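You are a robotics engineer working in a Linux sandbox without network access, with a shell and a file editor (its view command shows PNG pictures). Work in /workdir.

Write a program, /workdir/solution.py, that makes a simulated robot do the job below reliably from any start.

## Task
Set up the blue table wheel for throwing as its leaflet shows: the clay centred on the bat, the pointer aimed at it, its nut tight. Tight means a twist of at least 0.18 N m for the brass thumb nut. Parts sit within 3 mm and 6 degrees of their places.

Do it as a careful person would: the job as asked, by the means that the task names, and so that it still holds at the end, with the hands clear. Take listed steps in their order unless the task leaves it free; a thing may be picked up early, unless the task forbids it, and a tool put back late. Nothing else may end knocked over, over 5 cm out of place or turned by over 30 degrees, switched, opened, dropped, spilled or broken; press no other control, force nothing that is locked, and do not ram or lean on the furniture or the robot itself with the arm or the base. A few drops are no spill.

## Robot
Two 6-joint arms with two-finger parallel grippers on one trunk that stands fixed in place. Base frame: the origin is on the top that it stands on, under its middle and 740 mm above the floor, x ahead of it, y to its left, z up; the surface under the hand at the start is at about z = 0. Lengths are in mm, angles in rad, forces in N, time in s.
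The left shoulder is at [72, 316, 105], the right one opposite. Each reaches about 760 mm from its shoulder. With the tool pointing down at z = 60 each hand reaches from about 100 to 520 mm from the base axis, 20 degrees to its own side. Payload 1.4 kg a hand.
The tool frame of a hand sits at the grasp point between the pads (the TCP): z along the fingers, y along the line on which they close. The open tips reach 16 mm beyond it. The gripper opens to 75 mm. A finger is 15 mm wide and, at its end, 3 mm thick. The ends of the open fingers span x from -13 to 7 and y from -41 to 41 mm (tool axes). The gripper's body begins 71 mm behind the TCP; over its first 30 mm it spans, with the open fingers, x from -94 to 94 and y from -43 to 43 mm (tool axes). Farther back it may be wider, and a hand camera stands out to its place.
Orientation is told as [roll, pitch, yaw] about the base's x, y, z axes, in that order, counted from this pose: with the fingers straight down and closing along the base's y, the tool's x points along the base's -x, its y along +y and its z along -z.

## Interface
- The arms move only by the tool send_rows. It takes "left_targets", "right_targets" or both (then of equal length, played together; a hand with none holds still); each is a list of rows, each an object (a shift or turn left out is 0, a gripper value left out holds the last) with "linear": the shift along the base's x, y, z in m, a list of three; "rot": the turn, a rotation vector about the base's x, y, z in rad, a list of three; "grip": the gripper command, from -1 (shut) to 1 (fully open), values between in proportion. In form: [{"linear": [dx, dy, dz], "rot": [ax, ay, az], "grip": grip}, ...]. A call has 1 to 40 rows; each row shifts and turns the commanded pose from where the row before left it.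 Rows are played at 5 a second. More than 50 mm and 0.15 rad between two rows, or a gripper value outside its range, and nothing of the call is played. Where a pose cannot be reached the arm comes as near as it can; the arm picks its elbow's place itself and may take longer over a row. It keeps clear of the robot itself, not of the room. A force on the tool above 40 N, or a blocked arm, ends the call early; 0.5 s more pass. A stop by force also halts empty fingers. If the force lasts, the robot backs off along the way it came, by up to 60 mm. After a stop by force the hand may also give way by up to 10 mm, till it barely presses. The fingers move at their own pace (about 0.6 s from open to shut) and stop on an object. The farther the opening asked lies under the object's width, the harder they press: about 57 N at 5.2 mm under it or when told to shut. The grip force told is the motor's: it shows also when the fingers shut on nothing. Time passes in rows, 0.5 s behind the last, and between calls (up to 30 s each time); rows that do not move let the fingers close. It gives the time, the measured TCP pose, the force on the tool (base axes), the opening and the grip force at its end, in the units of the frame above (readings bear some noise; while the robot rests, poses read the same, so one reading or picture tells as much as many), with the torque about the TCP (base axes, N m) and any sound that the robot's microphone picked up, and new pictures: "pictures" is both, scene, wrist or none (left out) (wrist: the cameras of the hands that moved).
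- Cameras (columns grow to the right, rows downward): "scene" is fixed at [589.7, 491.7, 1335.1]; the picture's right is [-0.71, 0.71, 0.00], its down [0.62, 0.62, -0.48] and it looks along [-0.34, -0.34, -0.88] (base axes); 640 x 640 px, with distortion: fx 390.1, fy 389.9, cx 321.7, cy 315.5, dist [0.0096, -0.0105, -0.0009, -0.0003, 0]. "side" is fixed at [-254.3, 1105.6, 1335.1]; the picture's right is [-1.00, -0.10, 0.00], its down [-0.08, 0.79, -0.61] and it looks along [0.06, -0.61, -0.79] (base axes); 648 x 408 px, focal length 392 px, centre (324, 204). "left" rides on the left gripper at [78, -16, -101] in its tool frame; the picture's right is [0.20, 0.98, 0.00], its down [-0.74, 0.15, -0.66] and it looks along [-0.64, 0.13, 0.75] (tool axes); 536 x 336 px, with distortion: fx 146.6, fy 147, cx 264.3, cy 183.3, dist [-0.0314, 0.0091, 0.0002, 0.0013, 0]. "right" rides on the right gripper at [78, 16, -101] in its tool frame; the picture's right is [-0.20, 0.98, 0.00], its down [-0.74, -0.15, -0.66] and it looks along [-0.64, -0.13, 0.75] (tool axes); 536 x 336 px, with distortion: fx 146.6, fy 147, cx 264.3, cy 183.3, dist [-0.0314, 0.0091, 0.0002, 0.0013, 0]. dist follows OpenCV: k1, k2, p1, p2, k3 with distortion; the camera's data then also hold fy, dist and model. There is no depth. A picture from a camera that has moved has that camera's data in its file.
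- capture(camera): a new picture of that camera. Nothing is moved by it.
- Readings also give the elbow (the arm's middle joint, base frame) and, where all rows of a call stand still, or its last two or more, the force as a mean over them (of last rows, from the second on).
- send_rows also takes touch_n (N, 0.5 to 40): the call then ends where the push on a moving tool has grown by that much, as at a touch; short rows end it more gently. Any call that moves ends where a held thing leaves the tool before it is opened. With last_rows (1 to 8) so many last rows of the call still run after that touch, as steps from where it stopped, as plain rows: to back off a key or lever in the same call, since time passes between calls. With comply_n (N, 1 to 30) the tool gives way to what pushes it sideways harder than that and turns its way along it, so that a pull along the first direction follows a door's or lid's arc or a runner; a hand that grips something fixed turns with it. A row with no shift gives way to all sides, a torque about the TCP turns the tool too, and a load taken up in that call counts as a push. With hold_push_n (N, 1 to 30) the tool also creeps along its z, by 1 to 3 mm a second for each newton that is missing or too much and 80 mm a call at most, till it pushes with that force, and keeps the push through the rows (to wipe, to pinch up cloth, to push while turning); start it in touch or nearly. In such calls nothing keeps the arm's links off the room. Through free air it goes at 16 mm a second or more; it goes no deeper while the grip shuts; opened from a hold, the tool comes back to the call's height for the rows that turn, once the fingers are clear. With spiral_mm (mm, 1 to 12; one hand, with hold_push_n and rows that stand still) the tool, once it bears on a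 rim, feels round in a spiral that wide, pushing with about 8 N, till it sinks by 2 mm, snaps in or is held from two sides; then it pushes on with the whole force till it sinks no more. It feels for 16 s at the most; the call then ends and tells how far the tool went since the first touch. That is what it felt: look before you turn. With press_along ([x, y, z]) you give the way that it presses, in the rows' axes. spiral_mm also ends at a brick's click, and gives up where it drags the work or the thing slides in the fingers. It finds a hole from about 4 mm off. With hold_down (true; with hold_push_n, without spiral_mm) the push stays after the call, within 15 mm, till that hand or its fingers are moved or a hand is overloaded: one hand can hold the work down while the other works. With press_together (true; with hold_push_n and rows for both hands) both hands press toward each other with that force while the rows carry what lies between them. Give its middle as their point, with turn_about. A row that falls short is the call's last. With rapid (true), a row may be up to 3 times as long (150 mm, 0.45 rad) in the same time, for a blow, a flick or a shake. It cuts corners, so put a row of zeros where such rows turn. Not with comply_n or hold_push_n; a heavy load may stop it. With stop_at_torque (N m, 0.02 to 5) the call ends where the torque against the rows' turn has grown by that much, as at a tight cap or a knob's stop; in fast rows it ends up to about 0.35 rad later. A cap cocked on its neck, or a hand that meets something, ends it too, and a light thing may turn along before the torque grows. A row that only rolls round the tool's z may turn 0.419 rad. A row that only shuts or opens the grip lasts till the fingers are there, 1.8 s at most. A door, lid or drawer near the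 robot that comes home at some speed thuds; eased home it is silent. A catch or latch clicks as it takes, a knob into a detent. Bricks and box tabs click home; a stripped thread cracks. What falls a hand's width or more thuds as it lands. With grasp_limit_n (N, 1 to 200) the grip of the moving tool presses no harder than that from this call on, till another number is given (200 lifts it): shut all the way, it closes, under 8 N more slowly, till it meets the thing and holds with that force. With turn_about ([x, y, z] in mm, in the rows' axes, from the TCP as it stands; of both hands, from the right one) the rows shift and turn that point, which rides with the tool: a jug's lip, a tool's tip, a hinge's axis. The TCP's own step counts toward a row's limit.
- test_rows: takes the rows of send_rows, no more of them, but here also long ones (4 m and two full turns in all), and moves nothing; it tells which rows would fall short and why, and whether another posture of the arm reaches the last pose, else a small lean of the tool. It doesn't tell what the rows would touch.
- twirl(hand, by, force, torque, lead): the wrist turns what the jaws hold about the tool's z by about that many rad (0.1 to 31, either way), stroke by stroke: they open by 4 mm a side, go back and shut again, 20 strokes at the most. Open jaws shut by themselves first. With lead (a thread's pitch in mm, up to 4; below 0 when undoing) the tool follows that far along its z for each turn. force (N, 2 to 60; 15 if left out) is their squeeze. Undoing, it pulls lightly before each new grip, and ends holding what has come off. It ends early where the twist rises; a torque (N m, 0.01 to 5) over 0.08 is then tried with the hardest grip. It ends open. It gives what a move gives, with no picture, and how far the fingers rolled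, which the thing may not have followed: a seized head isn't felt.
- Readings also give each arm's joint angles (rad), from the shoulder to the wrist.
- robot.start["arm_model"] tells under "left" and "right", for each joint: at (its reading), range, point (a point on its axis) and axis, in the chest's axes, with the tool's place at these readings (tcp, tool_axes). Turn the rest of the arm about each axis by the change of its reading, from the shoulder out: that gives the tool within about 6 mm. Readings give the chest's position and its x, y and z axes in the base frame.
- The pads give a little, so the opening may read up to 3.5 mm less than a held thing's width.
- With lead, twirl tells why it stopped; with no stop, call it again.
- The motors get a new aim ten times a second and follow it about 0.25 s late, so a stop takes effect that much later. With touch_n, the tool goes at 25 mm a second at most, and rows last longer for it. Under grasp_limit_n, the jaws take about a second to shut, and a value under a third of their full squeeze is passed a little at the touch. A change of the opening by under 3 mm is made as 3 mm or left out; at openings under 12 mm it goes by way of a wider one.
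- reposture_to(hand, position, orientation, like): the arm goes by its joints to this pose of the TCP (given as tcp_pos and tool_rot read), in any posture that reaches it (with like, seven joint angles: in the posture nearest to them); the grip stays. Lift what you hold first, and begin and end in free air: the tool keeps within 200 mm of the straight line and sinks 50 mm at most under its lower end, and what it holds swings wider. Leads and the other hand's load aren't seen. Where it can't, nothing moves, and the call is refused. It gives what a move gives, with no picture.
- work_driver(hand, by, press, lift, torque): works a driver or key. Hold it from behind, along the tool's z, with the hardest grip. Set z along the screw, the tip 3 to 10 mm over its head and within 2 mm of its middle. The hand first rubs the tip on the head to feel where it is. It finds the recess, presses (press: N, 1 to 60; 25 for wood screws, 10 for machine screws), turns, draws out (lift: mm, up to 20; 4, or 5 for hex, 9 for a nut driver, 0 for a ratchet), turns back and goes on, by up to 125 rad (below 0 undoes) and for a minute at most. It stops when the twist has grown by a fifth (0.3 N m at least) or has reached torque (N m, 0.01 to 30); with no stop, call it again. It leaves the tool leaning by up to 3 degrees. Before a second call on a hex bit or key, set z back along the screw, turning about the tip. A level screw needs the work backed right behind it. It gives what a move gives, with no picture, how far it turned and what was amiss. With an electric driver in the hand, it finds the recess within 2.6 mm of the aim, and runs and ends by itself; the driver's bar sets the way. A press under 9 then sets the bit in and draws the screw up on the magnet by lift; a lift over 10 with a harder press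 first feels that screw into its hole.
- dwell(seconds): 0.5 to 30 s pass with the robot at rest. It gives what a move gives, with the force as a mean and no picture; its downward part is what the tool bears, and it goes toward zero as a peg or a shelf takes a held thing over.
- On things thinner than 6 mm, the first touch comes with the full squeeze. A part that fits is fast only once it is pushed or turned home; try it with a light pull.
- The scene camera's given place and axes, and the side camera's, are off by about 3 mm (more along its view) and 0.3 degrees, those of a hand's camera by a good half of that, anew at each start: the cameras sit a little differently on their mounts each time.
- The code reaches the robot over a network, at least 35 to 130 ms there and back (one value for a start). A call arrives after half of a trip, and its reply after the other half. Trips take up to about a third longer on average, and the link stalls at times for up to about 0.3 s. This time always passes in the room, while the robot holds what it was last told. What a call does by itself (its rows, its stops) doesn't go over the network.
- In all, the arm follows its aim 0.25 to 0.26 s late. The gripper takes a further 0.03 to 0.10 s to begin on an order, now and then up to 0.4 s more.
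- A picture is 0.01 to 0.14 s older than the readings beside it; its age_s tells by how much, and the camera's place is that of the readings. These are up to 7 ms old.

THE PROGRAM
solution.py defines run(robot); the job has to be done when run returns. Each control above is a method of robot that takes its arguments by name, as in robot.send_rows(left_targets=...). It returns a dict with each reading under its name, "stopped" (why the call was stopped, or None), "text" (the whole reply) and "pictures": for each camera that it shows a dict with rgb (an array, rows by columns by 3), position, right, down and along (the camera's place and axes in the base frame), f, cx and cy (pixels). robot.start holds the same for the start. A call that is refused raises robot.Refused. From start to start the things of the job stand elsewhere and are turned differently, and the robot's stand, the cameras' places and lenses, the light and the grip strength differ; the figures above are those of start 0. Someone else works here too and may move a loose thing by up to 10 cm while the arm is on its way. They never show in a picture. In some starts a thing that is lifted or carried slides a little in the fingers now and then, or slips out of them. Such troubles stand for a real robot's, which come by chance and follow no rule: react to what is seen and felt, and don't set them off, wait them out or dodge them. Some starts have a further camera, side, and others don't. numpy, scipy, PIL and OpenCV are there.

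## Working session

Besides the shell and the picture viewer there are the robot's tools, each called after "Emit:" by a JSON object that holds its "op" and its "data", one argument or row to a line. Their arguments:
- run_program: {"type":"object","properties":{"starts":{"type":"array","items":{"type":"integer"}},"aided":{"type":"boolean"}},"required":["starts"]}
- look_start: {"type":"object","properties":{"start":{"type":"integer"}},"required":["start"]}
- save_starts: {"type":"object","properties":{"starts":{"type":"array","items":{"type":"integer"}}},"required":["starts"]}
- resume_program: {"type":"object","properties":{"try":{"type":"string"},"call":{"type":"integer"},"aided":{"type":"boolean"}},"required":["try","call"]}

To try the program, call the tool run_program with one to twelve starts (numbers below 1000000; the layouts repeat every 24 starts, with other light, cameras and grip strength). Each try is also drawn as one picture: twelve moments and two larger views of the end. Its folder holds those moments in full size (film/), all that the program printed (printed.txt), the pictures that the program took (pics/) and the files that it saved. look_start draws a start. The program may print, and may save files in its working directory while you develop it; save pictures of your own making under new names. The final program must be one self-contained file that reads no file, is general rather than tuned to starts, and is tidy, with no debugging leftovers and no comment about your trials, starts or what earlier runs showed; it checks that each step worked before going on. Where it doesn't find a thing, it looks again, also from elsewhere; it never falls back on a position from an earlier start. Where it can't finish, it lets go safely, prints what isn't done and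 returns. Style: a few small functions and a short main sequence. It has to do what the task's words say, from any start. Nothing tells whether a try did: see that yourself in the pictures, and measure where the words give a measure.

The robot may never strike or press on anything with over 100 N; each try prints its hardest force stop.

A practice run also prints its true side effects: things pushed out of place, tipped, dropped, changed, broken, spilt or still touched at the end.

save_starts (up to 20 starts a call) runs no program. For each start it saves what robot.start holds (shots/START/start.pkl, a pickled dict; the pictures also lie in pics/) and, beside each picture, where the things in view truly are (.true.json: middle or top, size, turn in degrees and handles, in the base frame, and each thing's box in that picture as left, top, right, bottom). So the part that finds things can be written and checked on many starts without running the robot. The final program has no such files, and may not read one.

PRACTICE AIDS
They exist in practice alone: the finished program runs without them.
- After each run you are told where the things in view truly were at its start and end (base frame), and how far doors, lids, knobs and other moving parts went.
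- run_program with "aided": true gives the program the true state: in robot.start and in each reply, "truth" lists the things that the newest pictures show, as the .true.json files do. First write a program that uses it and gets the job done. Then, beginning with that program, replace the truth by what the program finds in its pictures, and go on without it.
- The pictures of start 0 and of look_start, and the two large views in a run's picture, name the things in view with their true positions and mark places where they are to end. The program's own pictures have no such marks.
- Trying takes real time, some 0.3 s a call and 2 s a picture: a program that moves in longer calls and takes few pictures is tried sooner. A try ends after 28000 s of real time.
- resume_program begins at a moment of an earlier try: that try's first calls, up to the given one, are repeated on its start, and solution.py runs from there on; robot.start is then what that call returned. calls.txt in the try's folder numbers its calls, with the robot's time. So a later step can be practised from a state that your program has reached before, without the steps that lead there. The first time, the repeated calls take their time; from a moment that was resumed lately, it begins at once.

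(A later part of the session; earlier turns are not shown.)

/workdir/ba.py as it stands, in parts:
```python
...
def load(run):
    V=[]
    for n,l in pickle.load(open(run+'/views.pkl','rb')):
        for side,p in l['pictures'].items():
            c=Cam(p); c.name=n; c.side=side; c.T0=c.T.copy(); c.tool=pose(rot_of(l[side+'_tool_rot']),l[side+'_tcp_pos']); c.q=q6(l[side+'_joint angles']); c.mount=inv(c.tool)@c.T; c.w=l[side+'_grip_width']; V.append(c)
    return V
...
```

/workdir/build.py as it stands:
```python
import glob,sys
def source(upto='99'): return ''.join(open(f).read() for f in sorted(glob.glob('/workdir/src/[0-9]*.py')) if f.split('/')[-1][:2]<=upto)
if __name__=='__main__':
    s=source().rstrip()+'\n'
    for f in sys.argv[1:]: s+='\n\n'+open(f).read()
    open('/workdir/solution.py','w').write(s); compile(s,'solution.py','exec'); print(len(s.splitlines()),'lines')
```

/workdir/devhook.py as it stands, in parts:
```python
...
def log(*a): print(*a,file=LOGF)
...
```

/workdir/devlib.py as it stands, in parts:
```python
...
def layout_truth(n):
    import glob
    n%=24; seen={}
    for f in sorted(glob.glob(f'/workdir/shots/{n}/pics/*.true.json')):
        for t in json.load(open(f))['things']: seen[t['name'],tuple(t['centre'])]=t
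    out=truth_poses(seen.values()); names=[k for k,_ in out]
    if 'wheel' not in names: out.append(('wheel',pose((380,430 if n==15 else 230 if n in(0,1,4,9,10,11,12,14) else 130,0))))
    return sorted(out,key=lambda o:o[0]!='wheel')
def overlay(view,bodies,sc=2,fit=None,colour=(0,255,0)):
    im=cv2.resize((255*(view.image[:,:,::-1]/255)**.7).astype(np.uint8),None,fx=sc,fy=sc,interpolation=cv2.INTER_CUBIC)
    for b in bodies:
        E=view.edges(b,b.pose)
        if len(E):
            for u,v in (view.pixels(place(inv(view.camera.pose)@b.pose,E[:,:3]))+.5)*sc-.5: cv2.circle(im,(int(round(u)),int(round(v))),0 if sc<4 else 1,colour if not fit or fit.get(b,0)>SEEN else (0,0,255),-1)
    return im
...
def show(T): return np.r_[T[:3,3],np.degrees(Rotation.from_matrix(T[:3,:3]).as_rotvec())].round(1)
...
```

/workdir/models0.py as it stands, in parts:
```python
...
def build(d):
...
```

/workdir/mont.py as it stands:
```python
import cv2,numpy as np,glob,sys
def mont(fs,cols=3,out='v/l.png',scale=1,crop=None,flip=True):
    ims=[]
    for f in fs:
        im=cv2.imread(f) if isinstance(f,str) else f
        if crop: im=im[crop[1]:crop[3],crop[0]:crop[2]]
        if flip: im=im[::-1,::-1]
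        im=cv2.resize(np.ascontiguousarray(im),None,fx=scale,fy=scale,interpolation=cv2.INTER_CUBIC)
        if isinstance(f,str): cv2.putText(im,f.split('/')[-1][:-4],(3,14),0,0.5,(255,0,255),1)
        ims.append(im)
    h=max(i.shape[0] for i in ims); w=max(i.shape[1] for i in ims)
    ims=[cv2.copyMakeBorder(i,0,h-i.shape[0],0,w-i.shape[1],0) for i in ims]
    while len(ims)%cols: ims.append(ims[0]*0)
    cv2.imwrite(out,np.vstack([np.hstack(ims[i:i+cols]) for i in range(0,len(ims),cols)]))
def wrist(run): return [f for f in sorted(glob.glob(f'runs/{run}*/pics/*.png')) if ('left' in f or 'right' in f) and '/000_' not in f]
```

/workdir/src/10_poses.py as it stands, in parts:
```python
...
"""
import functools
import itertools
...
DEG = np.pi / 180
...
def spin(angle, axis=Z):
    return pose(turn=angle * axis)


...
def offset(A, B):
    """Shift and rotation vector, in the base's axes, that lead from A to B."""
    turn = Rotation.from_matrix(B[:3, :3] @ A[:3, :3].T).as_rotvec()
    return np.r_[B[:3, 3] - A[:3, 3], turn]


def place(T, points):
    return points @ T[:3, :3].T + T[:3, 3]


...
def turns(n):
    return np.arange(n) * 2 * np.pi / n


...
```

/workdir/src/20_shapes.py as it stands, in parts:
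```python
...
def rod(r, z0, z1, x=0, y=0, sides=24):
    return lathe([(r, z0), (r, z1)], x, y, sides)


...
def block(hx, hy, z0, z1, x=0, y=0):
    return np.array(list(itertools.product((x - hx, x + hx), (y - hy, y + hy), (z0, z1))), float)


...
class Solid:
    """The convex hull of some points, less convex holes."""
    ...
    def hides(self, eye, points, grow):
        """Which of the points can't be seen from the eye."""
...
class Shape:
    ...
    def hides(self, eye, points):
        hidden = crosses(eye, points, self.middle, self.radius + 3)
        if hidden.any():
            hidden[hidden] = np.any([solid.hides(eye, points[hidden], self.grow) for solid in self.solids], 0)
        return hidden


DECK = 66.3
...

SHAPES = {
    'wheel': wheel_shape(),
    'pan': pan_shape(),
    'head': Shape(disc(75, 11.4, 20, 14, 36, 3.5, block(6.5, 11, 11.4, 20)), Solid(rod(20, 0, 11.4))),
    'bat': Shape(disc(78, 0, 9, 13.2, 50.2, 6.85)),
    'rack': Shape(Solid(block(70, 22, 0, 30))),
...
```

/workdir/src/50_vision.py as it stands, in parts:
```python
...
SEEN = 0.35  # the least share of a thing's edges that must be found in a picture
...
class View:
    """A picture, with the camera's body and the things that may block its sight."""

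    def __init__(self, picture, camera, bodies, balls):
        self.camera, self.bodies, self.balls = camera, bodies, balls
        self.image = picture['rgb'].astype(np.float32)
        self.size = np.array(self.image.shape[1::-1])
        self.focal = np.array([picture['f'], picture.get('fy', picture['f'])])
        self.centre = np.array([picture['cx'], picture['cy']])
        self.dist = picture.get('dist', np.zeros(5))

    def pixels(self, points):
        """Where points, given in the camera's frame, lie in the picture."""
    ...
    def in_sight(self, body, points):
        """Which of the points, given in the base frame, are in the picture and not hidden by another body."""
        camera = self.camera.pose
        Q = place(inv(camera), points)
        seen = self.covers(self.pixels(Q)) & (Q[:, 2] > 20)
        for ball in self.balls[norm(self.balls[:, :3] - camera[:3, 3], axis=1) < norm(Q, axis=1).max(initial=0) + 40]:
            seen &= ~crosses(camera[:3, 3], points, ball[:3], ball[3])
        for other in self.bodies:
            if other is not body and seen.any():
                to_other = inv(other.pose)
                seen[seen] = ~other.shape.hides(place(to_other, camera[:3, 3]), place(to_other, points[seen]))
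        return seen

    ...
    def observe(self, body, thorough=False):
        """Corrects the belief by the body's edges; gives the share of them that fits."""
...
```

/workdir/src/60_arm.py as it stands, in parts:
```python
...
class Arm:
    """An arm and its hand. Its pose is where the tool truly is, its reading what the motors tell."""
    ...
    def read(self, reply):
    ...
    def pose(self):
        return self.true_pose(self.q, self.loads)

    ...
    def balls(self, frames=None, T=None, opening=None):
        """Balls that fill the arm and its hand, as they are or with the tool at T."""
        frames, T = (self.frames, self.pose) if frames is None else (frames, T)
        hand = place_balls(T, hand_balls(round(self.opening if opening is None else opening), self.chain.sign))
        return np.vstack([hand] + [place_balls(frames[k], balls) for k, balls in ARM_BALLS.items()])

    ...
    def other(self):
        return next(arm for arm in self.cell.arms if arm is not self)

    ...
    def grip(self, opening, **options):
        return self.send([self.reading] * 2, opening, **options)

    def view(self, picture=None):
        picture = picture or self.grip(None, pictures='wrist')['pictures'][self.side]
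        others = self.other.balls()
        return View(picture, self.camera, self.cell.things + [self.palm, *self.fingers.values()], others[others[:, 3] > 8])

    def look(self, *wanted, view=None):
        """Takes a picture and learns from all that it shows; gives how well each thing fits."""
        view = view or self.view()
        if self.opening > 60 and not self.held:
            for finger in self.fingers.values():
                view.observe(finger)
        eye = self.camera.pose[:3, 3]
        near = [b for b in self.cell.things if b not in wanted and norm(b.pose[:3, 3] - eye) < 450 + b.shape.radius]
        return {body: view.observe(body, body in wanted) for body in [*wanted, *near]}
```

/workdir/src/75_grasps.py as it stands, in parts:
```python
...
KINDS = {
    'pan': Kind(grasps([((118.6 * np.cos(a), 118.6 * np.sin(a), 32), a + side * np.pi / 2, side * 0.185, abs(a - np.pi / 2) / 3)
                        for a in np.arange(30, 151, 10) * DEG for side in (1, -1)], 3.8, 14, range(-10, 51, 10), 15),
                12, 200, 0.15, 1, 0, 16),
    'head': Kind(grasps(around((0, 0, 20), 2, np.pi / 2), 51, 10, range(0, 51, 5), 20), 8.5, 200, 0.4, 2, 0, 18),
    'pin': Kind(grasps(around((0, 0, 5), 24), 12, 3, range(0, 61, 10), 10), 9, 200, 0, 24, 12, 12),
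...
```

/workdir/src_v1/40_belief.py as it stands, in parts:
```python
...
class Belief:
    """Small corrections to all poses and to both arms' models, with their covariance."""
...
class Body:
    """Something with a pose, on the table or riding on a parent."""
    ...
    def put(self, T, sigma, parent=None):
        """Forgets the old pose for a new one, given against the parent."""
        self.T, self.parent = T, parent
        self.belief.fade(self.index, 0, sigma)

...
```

View /workdir/v/l.png

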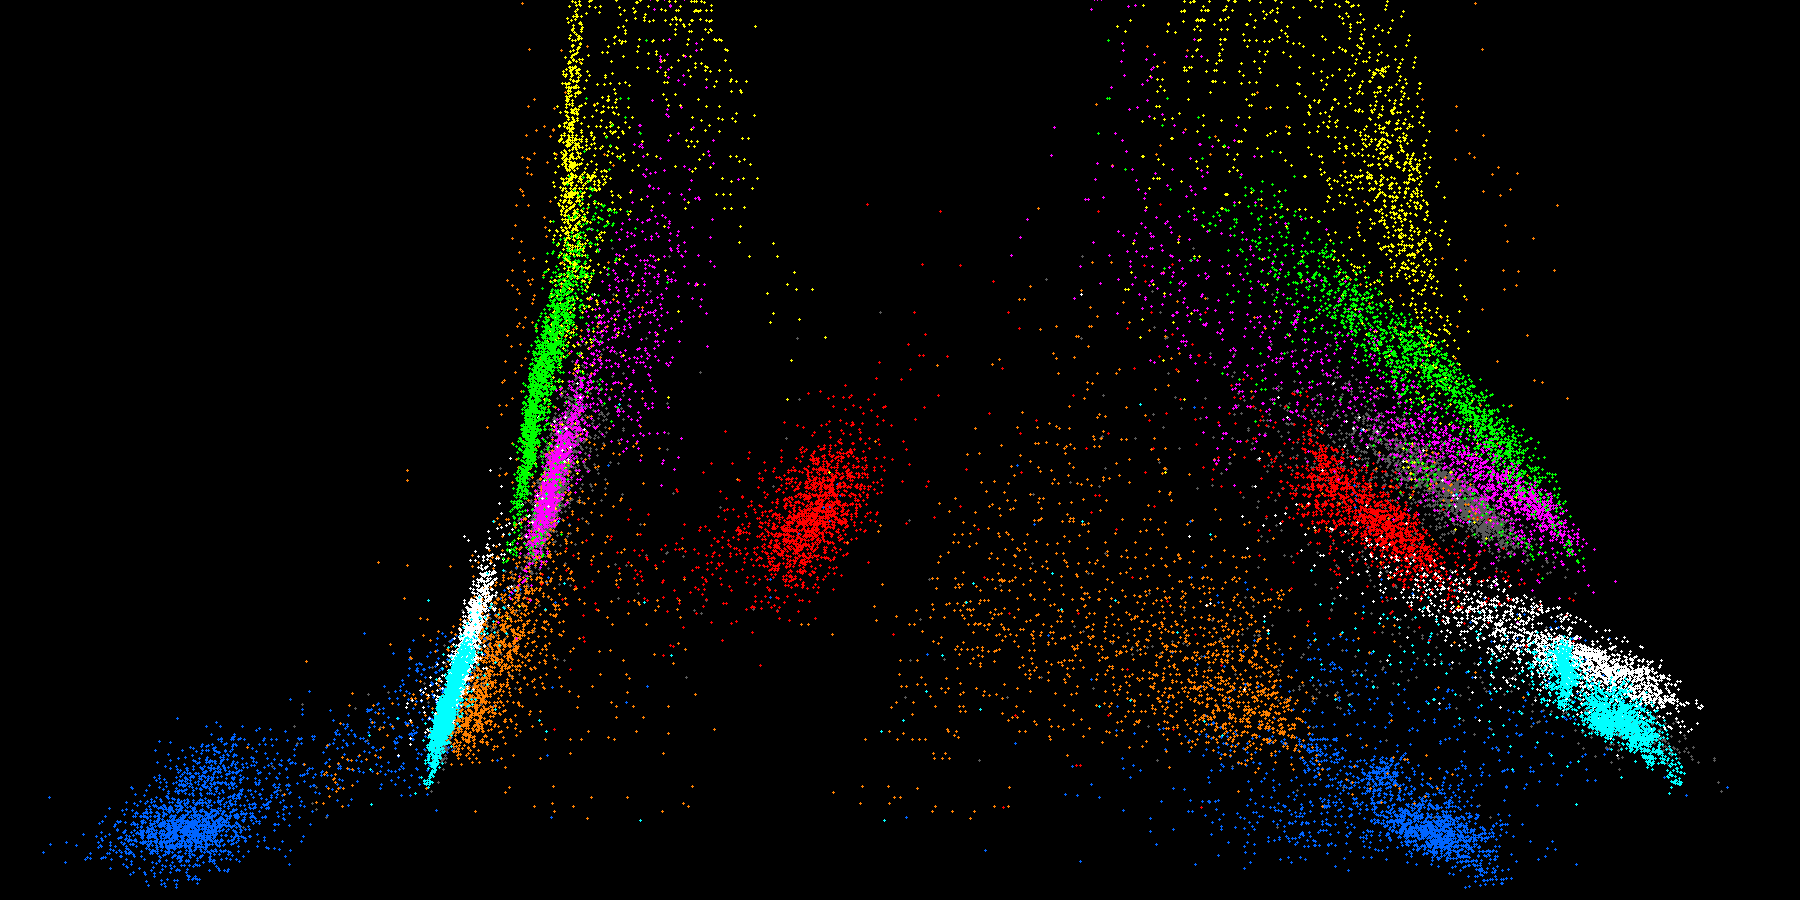

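View /workdir/v/l24.png

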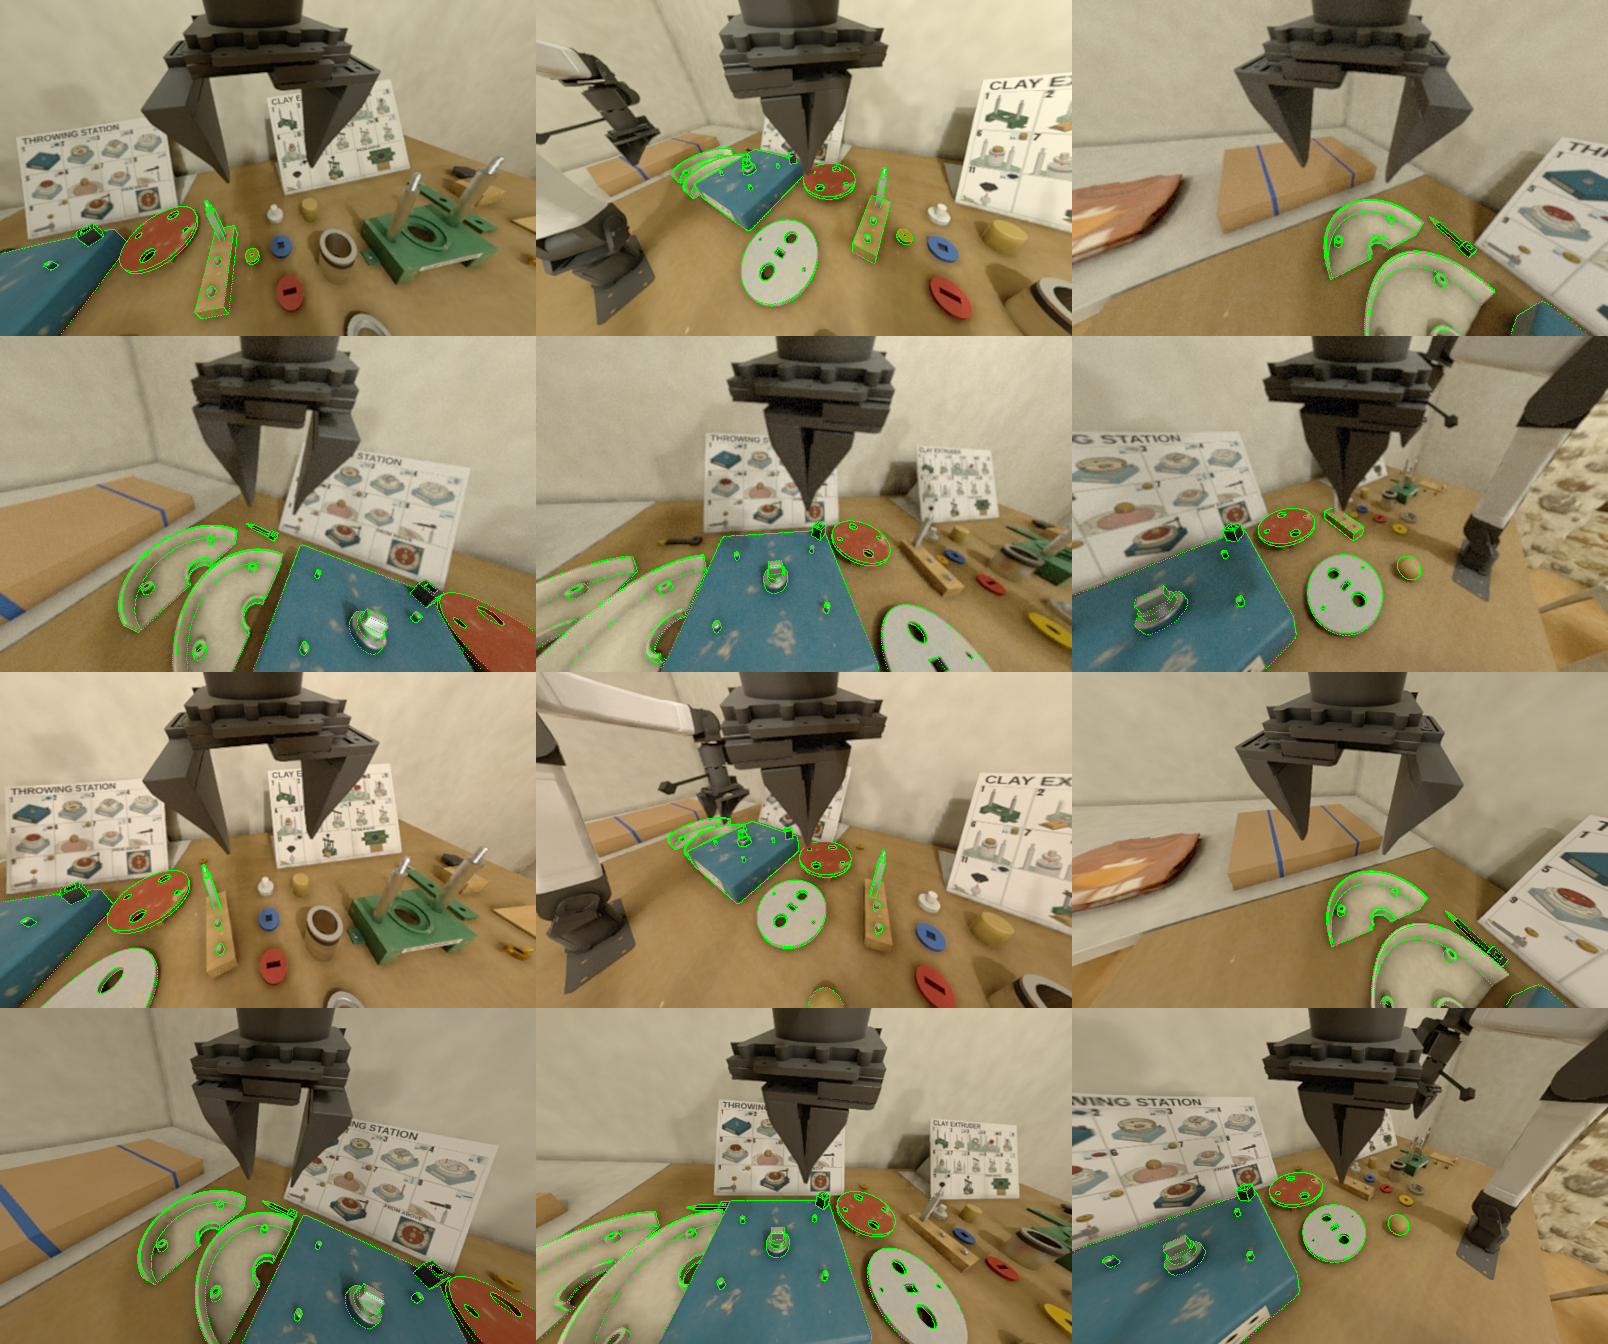

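```bash
cd /workdir && cat > c3.py <<'E'
import pickle,numpy as np
np.set_printoptions(precision=2,suppress=True)
D={}
for f in ('24','30'):
    for k,v in pickle.load(open(f'v/col{f}.pkl','rb')).items(): D.setdefault(k,[]).extend(v)
M=np.array([[1/3,1/3,1/3],[1,-1,0],[0,1,-1]]); M=np.array([M[0],M[1]-.22*M[2],M[2]+.4*M[0]]); print(M)
for k,v in D.items():
    X=np.vstack(v)@M.T; print(k,*[np.percentile(X,p,0) for p in (10,25,50,75,90)])
E
python c3.py; cat src/70_cell.py | sed -n 1,12p
```

```text
[[ 0.33  0.33  0.33]
 [ 1.   -1.22  0.22]
 [ 0.13  1.13 -0.87]]
table [-0.51 -0.1  -0.29] [-0.21 -0.02 -0.08] [-0. -0.  0.] [0.13 0.01 0.03] [0.28 0.03 0.05]
tb [4.22 0.13 2.36] [4.35 0.13 2.4 ] [4.45 0.16 2.44] [4.54 0.18 2.47] [4.63 0.19 2.5 ]
wheel [-0.6  -0.73 -0.9 ] [-0.35 -0.67 -0.8 ] [-0.14 -0.61 -0.76] [-0.   -0.52 -0.71] [ 0.12 -0.21 -0.58]
bat [-0.57  0.46 -0.24] [-0.48  0.54 -0.2 ] [-0.32  0.59 -0.16] [-0.2   0.63 -0.13] [-0.08  0.67 -0.1 ]
pin [-0.36 -0.11 -0.27] [-0.2  -0.1  -0.25] [ 0.15 -0.06 -0.21] [ 0.43 -0.02 -0.09] [0.53 0.   0.05]
post [ 0.05 -0.12 -0.35] [ 0.22 -0.11 -0.32] [ 0.38 -0.1  -0.28] [ 0.49 -0.08 -0.25] [ 0.59 -0.01  0.01]
pointer [-1.84 -0.13 -1.03] [-1.47 -0.09 -0.88] [-1.04 -0.05 -0.77] [-0.78  0.   -0.65] [-0.6   0.07 -0.31]
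nut [-0.97 -0.17  0.34] [-0.77 -0.13  0.5 ] [-0.34 -0.08  0.65] [-0.19 -0.02  0.82] [-0.11  0.08  0.98]
rack [-0.98 -0.02 -0.01] [-0.46 -0.01  0.06] [0.04 0.   0.11] [0.27 0.03 0.14] [0.38 0.12 0.18]
pan [ 0.01 -0.13 -0.25] [ 0.27 -0.12 -0.2 ] [ 0.5  -0.11 -0.15] [ 0.67 -0.11 -0.11] [ 0.79 -0.1  -0.09]
head [ 0.43 -0.14 -0.27] [ 0.47 -0.13 -0.25] [ 0.62 -0.13 -0.22] [ 0.72 -0.12 -0.19] [ 0.79 -0.11 -0.17]
ball [-0.58 -0.09  0.14] [-0.33 -0.08  0.19] [-0.09 -0.07  0.23] [ 0.14 -0.06  0.28] [ 0.27 -0.04  0.31]
# --------------------------------------------------------------- the work top

# Room kept free round the wheel: its leaflet behind it, the other kit and its leaflet to its right.
KEEP_OUT = [Solid(np.vstack([block(110, 216, 0, 0, 316), block(36, 216, 285, 285, 390)])),
            Solid(block(110, 25, 0, 11, -40, -500)), Solid(block(22, 22, 0, 40, 115, -500)),
            Solid(block(140, 35, 0, 75, 0, -595)), Solid(block(160, 100, 0, 200, 0, -750)),
            Solid(np.vstack([block(120, 220, 0, 0, 296, -760), block(40, 220, 290, 290, 376, -760)]))]
MAST = Solid(block(40, 40, 0, 900))


class Cell:
    """The robot, the things that it has seen and the room that it must keep out of."""
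```

```bash
cd /workdir && cat > src/70_cell.py <<'E'
# ------------------------------------------------------------ finding the parts

NO_EDGES = np.zeros((0, 12))
# What stands round the wheel and must be left alone: its leaflet, the other kit and that kit's leaflet.
BENCH = Shape(Solid(np.vstack([block(110, 216, 0, 0, 316), block(36, 216, 285, 285, 390)])),
              *[Solid(rod(24, 0, top, x, -500)) for x, top in ((-120, 11), (-42, 11), (36, 11), (115, 39))],
              Solid(block(140, 35, 0, 75, 0, -595)), Solid(block(160, 100, 0, 200, 0, -750)),
              Solid(np.vstack([block(120, 220, 0, 0, 296, -760), block(40, 220, 290, 290, 376, -760)])), edges=NO_EDGES)
MAST = Shape(Solid(block(40, 40, 0, 900)), edges=NO_EDGES)
REST = Shape(Solid(block(42, 55, -28, -0.5)), edges=NO_EDGES)
IN_RACK = [('pin', (-50, 0, 30)), ('pin', (-5, 0, 30)), ('post', (45, 0, 4))]
GRID = 3
TONES = np.array([(1 / 3, 1 / 3, 1 / 3), (1, -1.22, 0.22), (0.133, 1.133, -0.867)])


class Looks(NamedTuple):
    """How a part shows on the top. Colours are brightness, redness and yellowness against the top's."""
    colour: tuple
    spread: tuple
    level: float          # the height of its outline over its origin
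    headings: np.ndarray  # those that look different
    feet: tuple = (0,)    # the heights at which it may lie


LOOKS = {
    'wheel': Looks((-0.2, -0.62, -0.76), (1, 0.35, 0.4), DECK, np.arange(-40, 41, 10) * DEG),
    'pan': Looks((0.5, -0.115, -0.16), (0.9, 0.06, 0.18), 20, turns(24)),
    'head': Looks((0.6, -0.13, -0.22), (0.6, 0.06, 0.15), 20, turns(18) / 2),
    'bat': Looks((-0.3, 0.6, -0.16), (1, 0.3, 0.3), 9, turns(18) / 2, (28, 0)),
    'rack': Looks((0.3, 0, 0.15), (0.45, 0.05, 0.08), 30, turns(36)),
    'pointer': Looks((-1.3, -0.05, -0.85), (0.9, 0.3, 0.45), 7, turns(36)),
    'ball': Looks((-0.1, -0.08, 0.25), (0.8, 0.045, 0.15), 22, turns(1)),
    'nut': Looks((-0.45, -0.08, 0.8), (0.8, 0.25, 0.45), 10, turns(1)),
}


@functools.lru_cache
def stencil(name, heading):
    """Weights that are positive on a part's outline from above and negative round it."""
    shape = SHAPES[name]
    n = int((norm(shape.points[:, :2], axis=1).max() + 12) / GRID)
    points = np.stack(np.mgrid[-n:n + 1, -n:n + 1, -1:0], -1).reshape(-1, 3) * GRID @ spin(heading)[:3, :3]
    inside = np.uint8(shape.hides(3000 * Z, points).reshape(2 * n + 1, -1))
    ring = cv2.dilate(inside, np.ones((7, 7))) - inside
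    return inside / inside.sum() - 0.8 * ring / ring.sum()


def plan_view(view, part, level, middle, radius):
    """The colours on a level plane round a point, and where nothing known stands in their way."""
    eye, n = view.camera.pose[:3, 3], radius // GRID
    points = np.stack(np.mgrid[-n:n + 1, -n:n + 1, 0:1], -1)[:, :, 0] * GRID + [*middle[:2], level]
    free = (norm(points - eye, axis=2) < 700) & (norm((points - middle)[..., :2], axis=2) < radius)
    free &= (points[..., 0] > 0) & (points[..., 0] < 780)
    free[free] = view.in_sight(part, eye + (points[free] - eye) * (eye[2] - 0.5) / (eye[2] - level))
    uv = np.float32(view.pixels(place(inv(view.camera.pose), points)))
    return points, np.log(cv2.remap(view.image, uv, None, cv2.INTER_LINEAR) + 8) @ TONES.T, free


def top_colour(view):
    _, tones, free = plan_view(view, None, 0, view.camera.pose[:3, 3], 450)
    tones, colour = tones[free], np.array([4.45, 0.16, 2.44])
    for width in (0.2, 0.1, 0.06, 0.04):
        alike = (np.abs(tones - colour) < [1, width, 2 * width]).all(1)
        colour = np.median(tones[alike], 0) if alike.any() else colour
    return colour


def guesses(view, part, middle, radius, wood):
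    """The few poses at which the part's outline covers its colour best, each with its score."""
    looks = LOOKS[part.name]
    for foot in looks.feet:
        points, tones, free = plan_view(view, part, foot + looks.level, middle, radius)
        likeness = np.float32(free * np.exp(-(((tones - wood - looks.colour) / looks.spread) ** 4).sum(2)))
        scores = np.array([cv2.filter2D(likeness, -1, stencil(part.name, a), borderType=cv2.BORDER_CONSTANT)
                           for a in looks.headings])
        for _ in range(4):
            k, i, j = np.unravel_index(scores.argmax(), scores.shape)
            if scores[k, i, j] > 0.3:
                yield pose([*points[i, j, :2], foot], looks.headings[k] * Z), scores[k, i, j]
            scores[np.cos(looks.headings - looks.headings[k]) > 0.95, max(i - 6, 0):i + 7, max(j - 6, 0):j + 7] = 0


class Cell:
    """The robot, the things that it has seen and those that it still misses."""

    def __init__(self, robot):
        self.robot, self.belief = robot, Belief()
        self.things = [Body(self.belief, np.eye(4), shape=MAST)]
        self.arms = [Arm(self, side) for side in ('left', 'right')]
        self.missing = [Body(self.belief, None, np.ones(6), shape=SHAPES[name], name=name)
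                        for name in ('wheel', 'pan', 'pan', 'head', 'bat', 'rack', 'pointer', 'ball', 'nut')]

    def named(self, name):
        return [thing for thing in self.things if thing.name == name]

    def solids(self, without=()):
        posed = [(thing.pose, solid) for thing in self.things if thing not in without for solid in thing.shape.solids]
        return [(inv(T), place(T, solid.middle), solid) for T, solid in posed]

    def seek(self, view, middle=None, radius=600):
        """Looks in the picture for the missing parts, round a point or round the camera."""
        middle, wood = view.camera.pose[:3, 3] if middle is None else middle, top_colour(view)
        for part in list(self.missing):
            if part.name != 'wheel' and not self.named('wheel'):
                break
            sigma, best = [7, 7, 0.2, 0.002, 0.002, 0.15], (0, None)
            for T, score in guesses(view, part, middle, radius, wood):
                part.put(T, sigma)
                match = view.match(part, True)
                log('      cand', part.name, show(T), round(score, 2), round(match.fit, 2))
                if match.fit > (SEEN if part.name == 'ball' else 0.5):
                    best = max(best, (match.fit + score / 2, T), key=lambda b: b[0])
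            if best[0]:
                part.put(best[1], sigma)
                view.observe(part, True)
                self.enter(part, view)

    def enter(self, part, view):
        """Adds a part that was found, and what goes with it."""
        self.missing.remove(part)
        self.things.append(part)
        if part.name == 'wheel':
            self.things.append(Body(self.belief, np.eye(4), parent=part, shape=BENCH))
        if part.name == 'bat' and part.pose[2, 3] > 20 and not self.named('rest'):
            self.things.append(Body(self.belief, part.pose, shape=REST, name='rest'))
        if part.name == 'rack' and not self.named('post'):
            self.things += [Body(self.belief, pose(at), [0.5, 0.5, 0.2, 0.01, 0.01, 0.03], part, SHAPES[name], name)
                            for name, at in IN_RACK]


E
python - <<'E'
s=open('/workdir/src/20_shapes.py').read()
print(s[s.index("SHAPES = {"):])
E
```

```text
SHAPES = {
    'wheel': wheel_shape(),
    'pan': pan_shape(),
    'head': Shape(disc(75, 11.4, 20, 14, 36, 3.5, block(6.5, 11, 11.4, 20)), Solid(rod(20, 0, 11.4))),
    'bat': Shape(disc(78, 0, 9, 13.2, 50.2, 6.85)),
    'rack': Shape(Solid(block(70, 22, 0, 30))),
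    'pin': Shape(Solid(lathe([(6, 0), (6, 8.5), (4.5, 10)])), Solid(rod(3, -12, 0, sides=16))),
    'ball': Shape(Solid(lathe([(25.9 * np.cos(e), 21.8 * (1 + np.sin(e))) for e in np.linspace(-1.2, 1.45, 17)], sides=32))),
    'post': Shape(Solid(block(6, 6, 0, 110.3)), Solid(block(4, 4, 110.3, 122.5)), Solid(rod(2.8, 122.5, 136, sides=16))),
    'pointer': Shape(Solid(block(11, 11, 0, 14.8), block(4.5, 4.5, 0, 14.8)), Solid(block(32.3, 6, 0.5, 9.4, x=43.3)),
                     Solid(np.vstack([block(0, 6, 2, 8, x=75.6), block(0, 0.5, 5, 6, x=100)]))),
    'nut': Shape(Solid(rod(13.2, 4, 14.2, sides=32), rod(3.1, 4, 14.2, sides=16)), Solid(rod(7, 0, 4))),
}
FINGERS = {side: finger_shape(side) for side in (1, -1)}
PALM = Shape(Solid(block(50, 75, -200, -62, x=-43)), edges=np.zeros((0, 12)))
```

```bash
cd /workdir && python - <<'E'
s=open('/workdir/src/20_shapes.py').read()
s=s.replace("""    'rack': Shape(Solid(block(70, 22, 0, 30))),
""","""    'rack': Shape(Solid(block(70, 22, 0, 30)), Solid(block(6, 6, 30, 114, x=45))),
    'bare rack': Shape(Solid(block(70, 22, 0, 30))),
""")
open('/workdir/src/20_shapes.py','w').write(s)
s=open('/workdir/src/70_cell.py').read()
s=s.replace("""not self.named('post'):
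""","""not self.named('post'):
            part.shape = SHAPES['bare rack']
""")
open('/workdir/src/70_cell.py','w').write(s)
E
cat > d1.py <<'E'
import build,sys,glob; exec(build.source('75')); exec(open('devlib.py').read())
from mont import mont
V_='-v' in sys.argv
def log(*a):
    if V_: print(*a)
for run in [a for a in sys.argv[1:] if a!='-v']:
    V=pickle.load(open(f'runs/008_start{run}/views.pkl','rb')); ims=[]
    class R: start=V[0][1]
    cell=Cell(R); t=time.time(); o=run; Vd=dict(V)
    for n in ('left15','left-20','left50','right45','right5','left-55'):
        l=Vd[n]
        for a in cell.arms: a.read(l)
        a=[a for a in cell.arms if n.startswith(a.side)][0]
        v=a.view(l['pictures'][a.side]); a.look(*[b for b in cell.things if b.name in('wheel','pan','head','bat')],view=v); was=list(cell.missing); log(n); cell.seek(v)
        o+=f' |{n}: '+','.join(b.name[:4] for b in was if b not in cell.missing); ims.append(overlay(v,cell.things,1))
    T=layout_truth(int(run)); W=cell.named('wheel')[0].pose; G=T[0][1]@inv(W); bad=''
    for b in cell.things:
        c=[offset(G@b.pose,P) for k,P in T if k==b.name]
        if c:
            d=min(c,key=lambda d:norm(d[:3])); sym={'rack':2}.get(b.name) or (KINDS[b.name].symmetry if b.name in KINDS else 1); a=abs((d[5]*sym+np.pi)%(2*np.pi)-np.pi)/sym/DEG*(sym<24)
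            if norm(d[:3])>3 or a>3: bad+=f' {b.name}:{norm(d[:3]):.0f}/{a:.0f}'
    print(o,'MISSING',[b.name for b in cell.missing],'wheel',offset(W,T[0][1])[[0,1,5]].round(2),'OFF',bad,f'{time.time()-t:.0f}s',flush=True); mont(ims,3,f'v/d{run}.png')
E
(python d1.py 24 25 26 27 28 29 > v/a.txt 2>&1 & python d1.py 30 31 32 33 34 39 > v/b.txt 2>&1; wait); cat v/a.txt v/b.txt
```

```text
24 |left15: whee,bat,poin |left-20: head,nut |left50: pan,pan |right45: rack |right5:  |left-55: ball MISSING [] wheel [ 8.02 -9.93 -0.01] OFF  bat:34/0 pointer:407/160 nut:4/0 pan:5/1 pan:5/1 rack:9/1 pin:9/0 pin:9/0 post:10/1 ball:9/0 22s
25 |left15: whee,poin,nut |left-20: bat |left50: pan,pan |right45: head,rack |right5:  |left-55: ball MISSING [] wheel [0.36 6.97 0.02] OFF  pointer:443/153 post:2/3 ball:7/0 25s
26 |left15:  |left-20: whee,bat,poin,nut |left50: pan,pan |right45: head,rack |right5:  |left-55: ball MISSING [] wheel [-0.35  5.6   0.01] OFF  nut:33/0 pin:3/0 post:3/0 ball:7/0 20s
27 |left15: whee,pan,pan,poin,nut |left-20: head,bat,rack |left50:  |right45:  |right5:  |left-55: ball MISSING [] wheel [  0.72 -18.87  -0.03] OFF  nut:603/0 22s
28 |left15: whee,bat,poin,nut |left-20: pan,pan |left50:  |right45: head,rack |right5:  |left-55: ball MISSING [] wheel [ 2.54 -4.81  0.  ] OFF  pan:2/45 pan:2/48 pin:3/0 post:3/1 ball:5/0 23s
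29 |left15: whee,pan,pan,poin |left-20: bat |left50:  |right45: head,rack,nut |right5:  |left-55: ball MISSING [] wheel [ 0.27 -5.56 -0.01] OFF  pan:1/11 ball:5/0 18s
30 |left15:  |left-20: whee,bat,poin |left50: pan,pan |right45: head,rack,nut |right5:  |left-55: ball MISSING [] wheel [-2.35  3.01  0.01] OFF  pan:5/1 pan:6/1 22s
31 |left15:  |left-20: whee,bat,poin,nut |left50: pan,pan |right45: head,rack |right5:  |left-55: ball MISSING [] wheel [-2.96  0.64  0.02] OFF  pointer:3/0 pan:7/0 pan:7/0 20s
32 |left15:  |left-20: whee,bat,poin,nut |left50: pan,pan |right45: head,rack |right5:  |left-55: ball MISSING [] wheel [-2.59  2.1   0.01] OFF  pointer:353/93 nut:18/0 pan:4/0 pan:4/0 ball:3/0 19s
33 |left15: whee,bat,poin,nut |left-20: head,rack |left50: pan,pan |right45:  |right5:  |left-55: ball MISSING [] wheel [-0.91  2.45  0.01] OFF  bat:46/9 pointer:367/34 ball:5/0 22s
34 |left15: whee,bat,poin |left-20: pan,pan,head,ball,nut |left50:  |right45: rack |right5:  |left-55:  MISSING [] wheel [ 7.61 -4.01 -0.01] OFF  bat:39/0 pointer:380/42 pan:1/38 pan:2/46 nut:4/0 rack:3/0 19s
39 |left15: whee,bat,poin,nut |left-20: head,rack,ball |left50: pan,pan |right45:  |right5:  |left-55:  MISSING [] wheel [  0.92 -13.24  -0.01] OFF  pointer:248/73 nut:725/0 21s
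```

```bash
cd /workdir && python - <<'E'
s=open('/workdir/src/70_cell.py').read()
a=s.index('def plan_view'); b=s.index('class Cell')
s=s[:a]+'''def plane(level, low, high):
    """A grid of points at one height between two corners."""
    x, y = np.mgrid[low[0]:high[0]:GRID, low[1]:high[1]:GRID]
    return np.stack([x, y, np.full(x.shape, level)], -1)


def sharpness(view, points):
    """How well the picture shows these points of the top; 0 where something known hides the top."""
    eye = view.camera.pose[:3, 3]
    rays = points.reshape(-1, 3) - eye
    weight = (-rays[:, 2] * 500 ** 2 / norm(rays, axis=1) ** 3) ** 2
    weight *= (rays[:, 2] < 0) & (weight > 0.03)
    weight[weight > 0] *= view.in_sight(None, eye + (rays * (0.5 - eye[2]) / rays[:, 2:])[weight > 0])
    return np.minimum(weight, 2).reshape(points.shape[:-1])


def tones(view, points):
    uv = np.float32(view.pixels(place(inv(view.camera.pose), points)))
    return np.log(cv2.remap(view.image, uv, None, cv2.INTER_LINEAR) + 8) @ TONES.T


def top_colour(view):
    points = plane(0, *TOP)[::3, ::3]
    seen, colour = tones(view, points)[sharpness(view, points) > 0], np.array([4.45, 0.16, 2.44])
    for width in (0.2, 0.1, 0.06, 0.04):
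        alike = (np.abs(seen - colour) < [1, width, 2 * width]).all(1)
        colour = np.median(seen[alike], 0) if alike.any() else colour
    return colour


def guesses(views, name, corners):
    """The few poses at which a part's outline covers its colour best, each with its score."""
    looks, maps = LOOKS[name], []
    for foot in looks.feet:
        points, likeness, total = plane(foot + looks.level, *corners), 0, 0.05
        for view, wood in views.items():
            weight = cv2.resize(sharpness(view, points[1::3, 1::3]), points.shape[1::-1])
            likeness += weight * np.exp(-np.square(np.square((tones(view, points) - wood - looks.colour) / looks.spread)).sum(2))
            total += weight
        maps.append([cv2.filter2D(np.float32(likeness / total), -1, stencil(name, a), borderType=cv2.BORDER_CONSTANT)
                     for a in looks.headings])
    scores = np.array(maps)
    least = max(0.3, 0.75 * scores.max())
    for _ in range(4):
        f, k, i, j = np.unravel_index(scores.argmax(), scores.shape)
        if scores[f, k, i, j] > least:
            yield pose([*points[i, j, :2], looks.feet[f]], looks.headings[k] * Z), scores[f, k, i, j]
        scores[f, np.cos(looks.headings - looks.headings[k]) > 0.95, max(i - 6, 0):i + 7, max(j - 6, 0):j + 7] = 0


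'''+s[b:]
s=s.replace("GRID = 3\n","TOP = np.array([(20, -520), (780, 950)])\nGRID = 3\n")
a=s.index('    def seek'); b=s.index('    def enter')
s=s[:a]+'''    def seek(self, views, corners=TOP):
        """Looks for the missing parts in these pictures, between two corners on the top."""
        views, sigma = {view: top_colour(view) for view in views}, [6, 6, 0.2, 0.002, 0.002, 0.12]
        for part in list(self.missing):
            if part.name != 'wheel' and not self.named('wheel'):
                break
            best = 0, None, []
            for T, score in guesses(views, part.name, corners):
                part.put(T, sigma)
                worth = {view: sharpness(view, place(T, part.shape.points)).mean() for view in views}
                good = sorted([view for view in views if worth[view] > 0.1 * max(worth.values())], key=worth.get)[::-1]
                fit = np.mean([view.match(part, True).fit for view in good[:2]] or 0)
                log('      cand', part.name, show(T), round(score, 2), round(fit, 2), len(good))
                if fit > (0.2 if part.name == 'ball' else 0.45):
                    best = max(best, (fit + score, T, good), key=lambda b: b[0])
            if best[0]:
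                part.put(best[1], sigma)
                for view in views if part.name == 'wheel' else best[2]:
                    view.observe(part, True)
                self.enter(part)

'''+s[b:].replace('part, view):','part):')
open('/workdir/src/70_cell.py','w').write(s)
s=open('/workdir/src/60_arm.py').read()
a=s.index('    def view('); b=s.index('    def look(')
s=s[:a]+'''    def view(self, picture=None):
        """A new picture, tied to the posture in which it was taken."""
        picture = picture or self.grip(None, pictures='wrist')['pictures'][self.side]
        still, others = copy.copy(self), self.other.balls()
        camera, *hand = bodies = [copy.copy(body) for body in (self.camera, self.palm, *self.fingers.values())]
        for body in bodies:
            body.parent = still
        return View(picture, camera, hand, self.cell.things, others[others[:, 3] > 8])

'''+s[b:].replace('for finger in self.fingers.values():','for finger in view.hand[1:]:')
open('/workdir/src/60_arm.py','w').write(s)
s=open('/workdir/src/50_vision.py').read()
s=s.replace('''camera, bodies, balls):
        self.camera, self.bodies, self.balls = camera, bodies, balls''','''camera, hand, things, balls):
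        self.camera, self.hand, self.things, self.balls = camera, hand, things, balls''').replace('for other in self.bodies:','for other in self.hand + self.things:')
open('/workdir/src/50_vision.py','w').write(s)
s=open('/workdir/src/10_poses.py').read().replace('import functools','import copy\nimport functools'); open('/workdir/src/10_poses.py','w').write(s)
s=open('/workdir/d1.py').read()
s=s.replace("Vd=dict(V)","Vd=dict(V); views=[]")
a=s.index("        v=a.view("); b=s.index("    T=layout")
s=s[:a]+'''        v=a.view(l['pictures'][a.side]); a.look(view=v); views.append(v)
    cell.seek(views); ims=[overlay(v,cell.things,1) for v in views]
'''+s[b:]
open('/workdir/d1.py','w').write(s)
E
(python d1.py -v 24 25 26 27 28 29 > v/a.txt 2>&1 & python d1.py -v 30 31 32 33 34 39 > v/b.txt 2>&1; wait); grep -v cand v/a.txt v/b.txt; head -45 v/a.txt
```

```text
v/a.txt:24 MISSING ['pan', 'pan', 'rack'] wheel [ 3.37 -2.08  0.01] OFF  pointer:4/1 ball:6/0 17s
v/a.txt:25 MISSING ['pan', 'pan'] wheel [ 4.8  -0.57  0.  ] OFF  pin:3/0 pointer:4/0 19s
v/a.txt:26 MISSING [] wheel [1.48 4.62 0.01] OFF  pan:1/31 pin:3/0 post:3/0 ball:4/0 nut:3/0 20s
v/a.txt:27 MISSING [] wheel [  6.5  -19.53  -0.05] OFF  18s
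v/a.txt:28 MISSING [] wheel [ 0.32 -0.25  0.02] OFF  ball:6/0 19s
v/a.txt:29 MISSING [] wheel [ 2.41  3.12 -0.  ] OFF  pointer:158/85 ball:3/0 17s
v/b.txt:30 MISSING [] wheel [-7.32  1.03  0.01] OFF  pan:2/7 18s
v/b.txt:31 MISSING ['pan', 'pan'] wheel [-0.07  3.68  0.02] OFF  pointer:3/0 ball:5/0 18s
v/b.txt:32 MISSING ['pan', 'pan', 'rack'] wheel [-3.15  0.18  0.01] OFF  pointer:284/100 ball:4/0 15s
v/b.txt:33 MISSING [] wheel [-2.4   8.37  0.03] OFF  pan:3/0 pan:3/0 rack:5/0 pin:5/0 pin:4/0 post:4/0 ball:9/0 nut:3/0 20s
v/b.txt:34 MISSING [] wheel [-1.76  4.55  0.02] OFF  17s
v/b.txt:39 MISSING ['pan', 'pan'] wheel [-5.18 -2.66  0.01] OFF  18s
      cand wheel [362. 230.   0.   0.   0.   0.] 0.69 0.71 4
      cand wheel [383. 230.   0.   0.   0.   0.] 0.63 0.71 4
      cand wheel [371. 251.   0.   0.   0. -10.] 0.56 0.7 4
      cand wheel [368. 251.   0.   0.   0.  10.] 0.55 0.71 5
      cand pan [197.  -1.   0.  -0.  -0. -90.] 0.44 0.19 3
      cand pan [296.   2.   0.   0.   0.  90.] 0.44 0.2 3
      cand pan [ 200.   17.    0.   -0.   -0. -120.] 0.42 0.19 3
      cand pan [293.  17.   0.   0.   0. 120.] 0.42 0.21 4
      cand pan [197.  -1.   0.  -0.  -0. -90.] 0.44 0.19 3
      cand pan [296.   2.   0.   0.   0.  90.] 0.44 0.2 3
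      cand pan [ 200.   17.    0.   -0.   -0. -120.] 0.42 0.19 3
      cand pan [293.  17.   0.   0.   0. 120.] 0.42 0.21 4
      cand head [248.  -1.   0.   0.   0.   0.] 0.9 0.83 3
      cand head [248.  -1.   0.   0.   0. 170.] 0.85 0.83 3
      cand head [248.  -1.   0.   0.   0.  20.] 0.79 0.83 3
      cand head [248.  -1.   0.   0.   0. 150.] 0.75 0.6 3
      cand bat [476.  -1.  28.   0.   0. 170.] 0.7 0.67 5
      cand bat [476.  -1.  28.   0.   0.   0.] 0.68 0.68 5
      cand bat [476.  -1.  28.   0.   0.  80.] 0.65 0.56 5
      cand bat [476.  -1.  28.   0.   0.  60.] 0.61 0.51 5
      cand pointer [554. 443.   0.   0.   0.  90.] 0.38 0.67 3
      cand pointer [  83. -331.    0.    0.    0.   90.] 0.37 0.36 1
      cand pointer [  38. -271.    0.   -0.   -0. -100.] 0.36 0.36 1
      cand pointer [476. 107.   0.   0.   0. 180.] 0.36 0.44 3
      cand ball [ 170. -142.    0.    0.    0.    0.] 0.59 0.43 1
      cand nut [ 404. -205.    0.    0.    0.    0.] 0.8 0.79 3
24 MISSING ['pan', 'pan', 'rack'] wheel [ 3.37 -2.08  0.01] OFF  pointer:4/1 ball:6/0 17s
      cand wheel [377. 227.   0.   0.   0.   0.] 0.67 0.79 4
      cand wheel [356. 227.   0.   0.   0.   0.] 0.57 0.78 4
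      cand wheel [398. 227.   0.   0.   0. -10.] 0.54 0.79 4
      cand wheel [377. 248.   0.   0.   0.   0.] 0.54 0.79 4
      cand pan [260. -16.   0.  -0.  -0. -90.] 0.43 0.2 4
      cand pan [359. -16.   0.   0.   0.  90.] 0.43 0.25 4
      cand pan [356. -37.   0.   0.   0.  60.] 0.41 0.23 4
      cand pan [ 266.    5.    0.   -0.   -0. -120.] 0.41 0.23 4
      cand pan [260. -16.   0.  -0.  -0. -90.] 0.43 0.2 4
      cand pan [359. -16.   0.   0.   0.  90.] 0.43 0.25 4
      cand pan [356. -37.   0.   0.   0.  60.] 0.41 0.23 4
      cand pan [ 266.    5.    0.   -0.   -0. -120.] 0.41 0.23 4
      cand head [311. -16.   0.   0.   0.   0.] 0.89 0.87 4
      cand head [311. -16.   0.   0.   0. 170.] 0.86 0.87 4
      cand head [311. -16.   0.   0.   0.  20.] 0.78 0.88 4
      cand head [311. -16.   0.   0.   0. 150.] 0.75 0.68 4
      cand bat [482.  -1.  28.   0.   0.   0.] 0.7 0.71 5
      cand bat [482.  -4.  28.   0.   0. 170.] 0.68 0.71 5
```

```bash
cd /workdir && cat > d2.py <<'E'
import build,sys,glob; exec(build.source('75')); exec(open('devlib.py').read())
from mont import mont
def log(*a): pass
ims=[]
for run in sys.argv[1:]:
    V=pickle.load(open(f'runs/008_start{run}/views.pkl','rb'))
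    class R: start=V[0][1]
    cell=Cell(R); Vd=dict(V); views=[]
    for n in ('left15','left-20','left50','right45','right5','left-55'):
        l=Vd[n]
        for a in cell.arms: a.read(l)
        a=[a for a in cell.arms if n.startswith(a.side)][0]
        v=a.view(l['pictures'][a.side]); a.look(view=v); views.append(v)
    cell.missing=cell.missing[:1]; cell.seek(views); woods={v:top_colour(v) for v in views}; print(np.array(list(woods.values())).T)
    for name in ('rgb','pan','rack','pointer'):
        looks=LOOKS.get(name,LOOKS['pan']); points,likeness,total=plane(looks.level,*TOP),0,.05
        for view,wood in woods.items():
            w=cv2.resize(sharpness(view,points[1::3,1::3]),points.shape[1::-1])[...,None]; t=tones(view,points)-wood
            likeness=likeness+w*(np.exp(-(((t-looks.colour)/looks.spread)**4).sum(2))[...,None]*np.ones(3) if name!='rgb' else (t*[.5,3,1.5]+.5).clip(0,1)); total=total+w
        ims.append(np.uint8(likeness/total*255))
mont(ims,4,'v/l.png')
E
python d2.py 24 25 32 29
```

```text
[[4.39 4.36 4.4  4.5  4.19 4.4 ]
 [0.15 0.13 0.15 0.12 0.12 0.13]
 [2.41 2.42 2.4  2.48 2.41 2.39]]
[[4.19 4.26 4.39 4.42 4.33 4.36]
 [0.17 0.15 0.17 0.18 0.18 0.15]
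 [2.37 2.44 2.41 2.45 2.47 2.4 ]]
[[4.43 4.24 4.57 4.39 4.3  4.68]
 [0.19 0.16 0.19 0.14 0.14 0.15]
 [2.44 2.48 2.47 2.46 2.44 2.5 ]]
[[4.55 4.32 4.64 4.4  4.49 4.52]
 [0.2  0.17 0.2  0.13 0.13 0.16]
 [2.46 2.47 2.47 2.49 2.53 2.44]]
```

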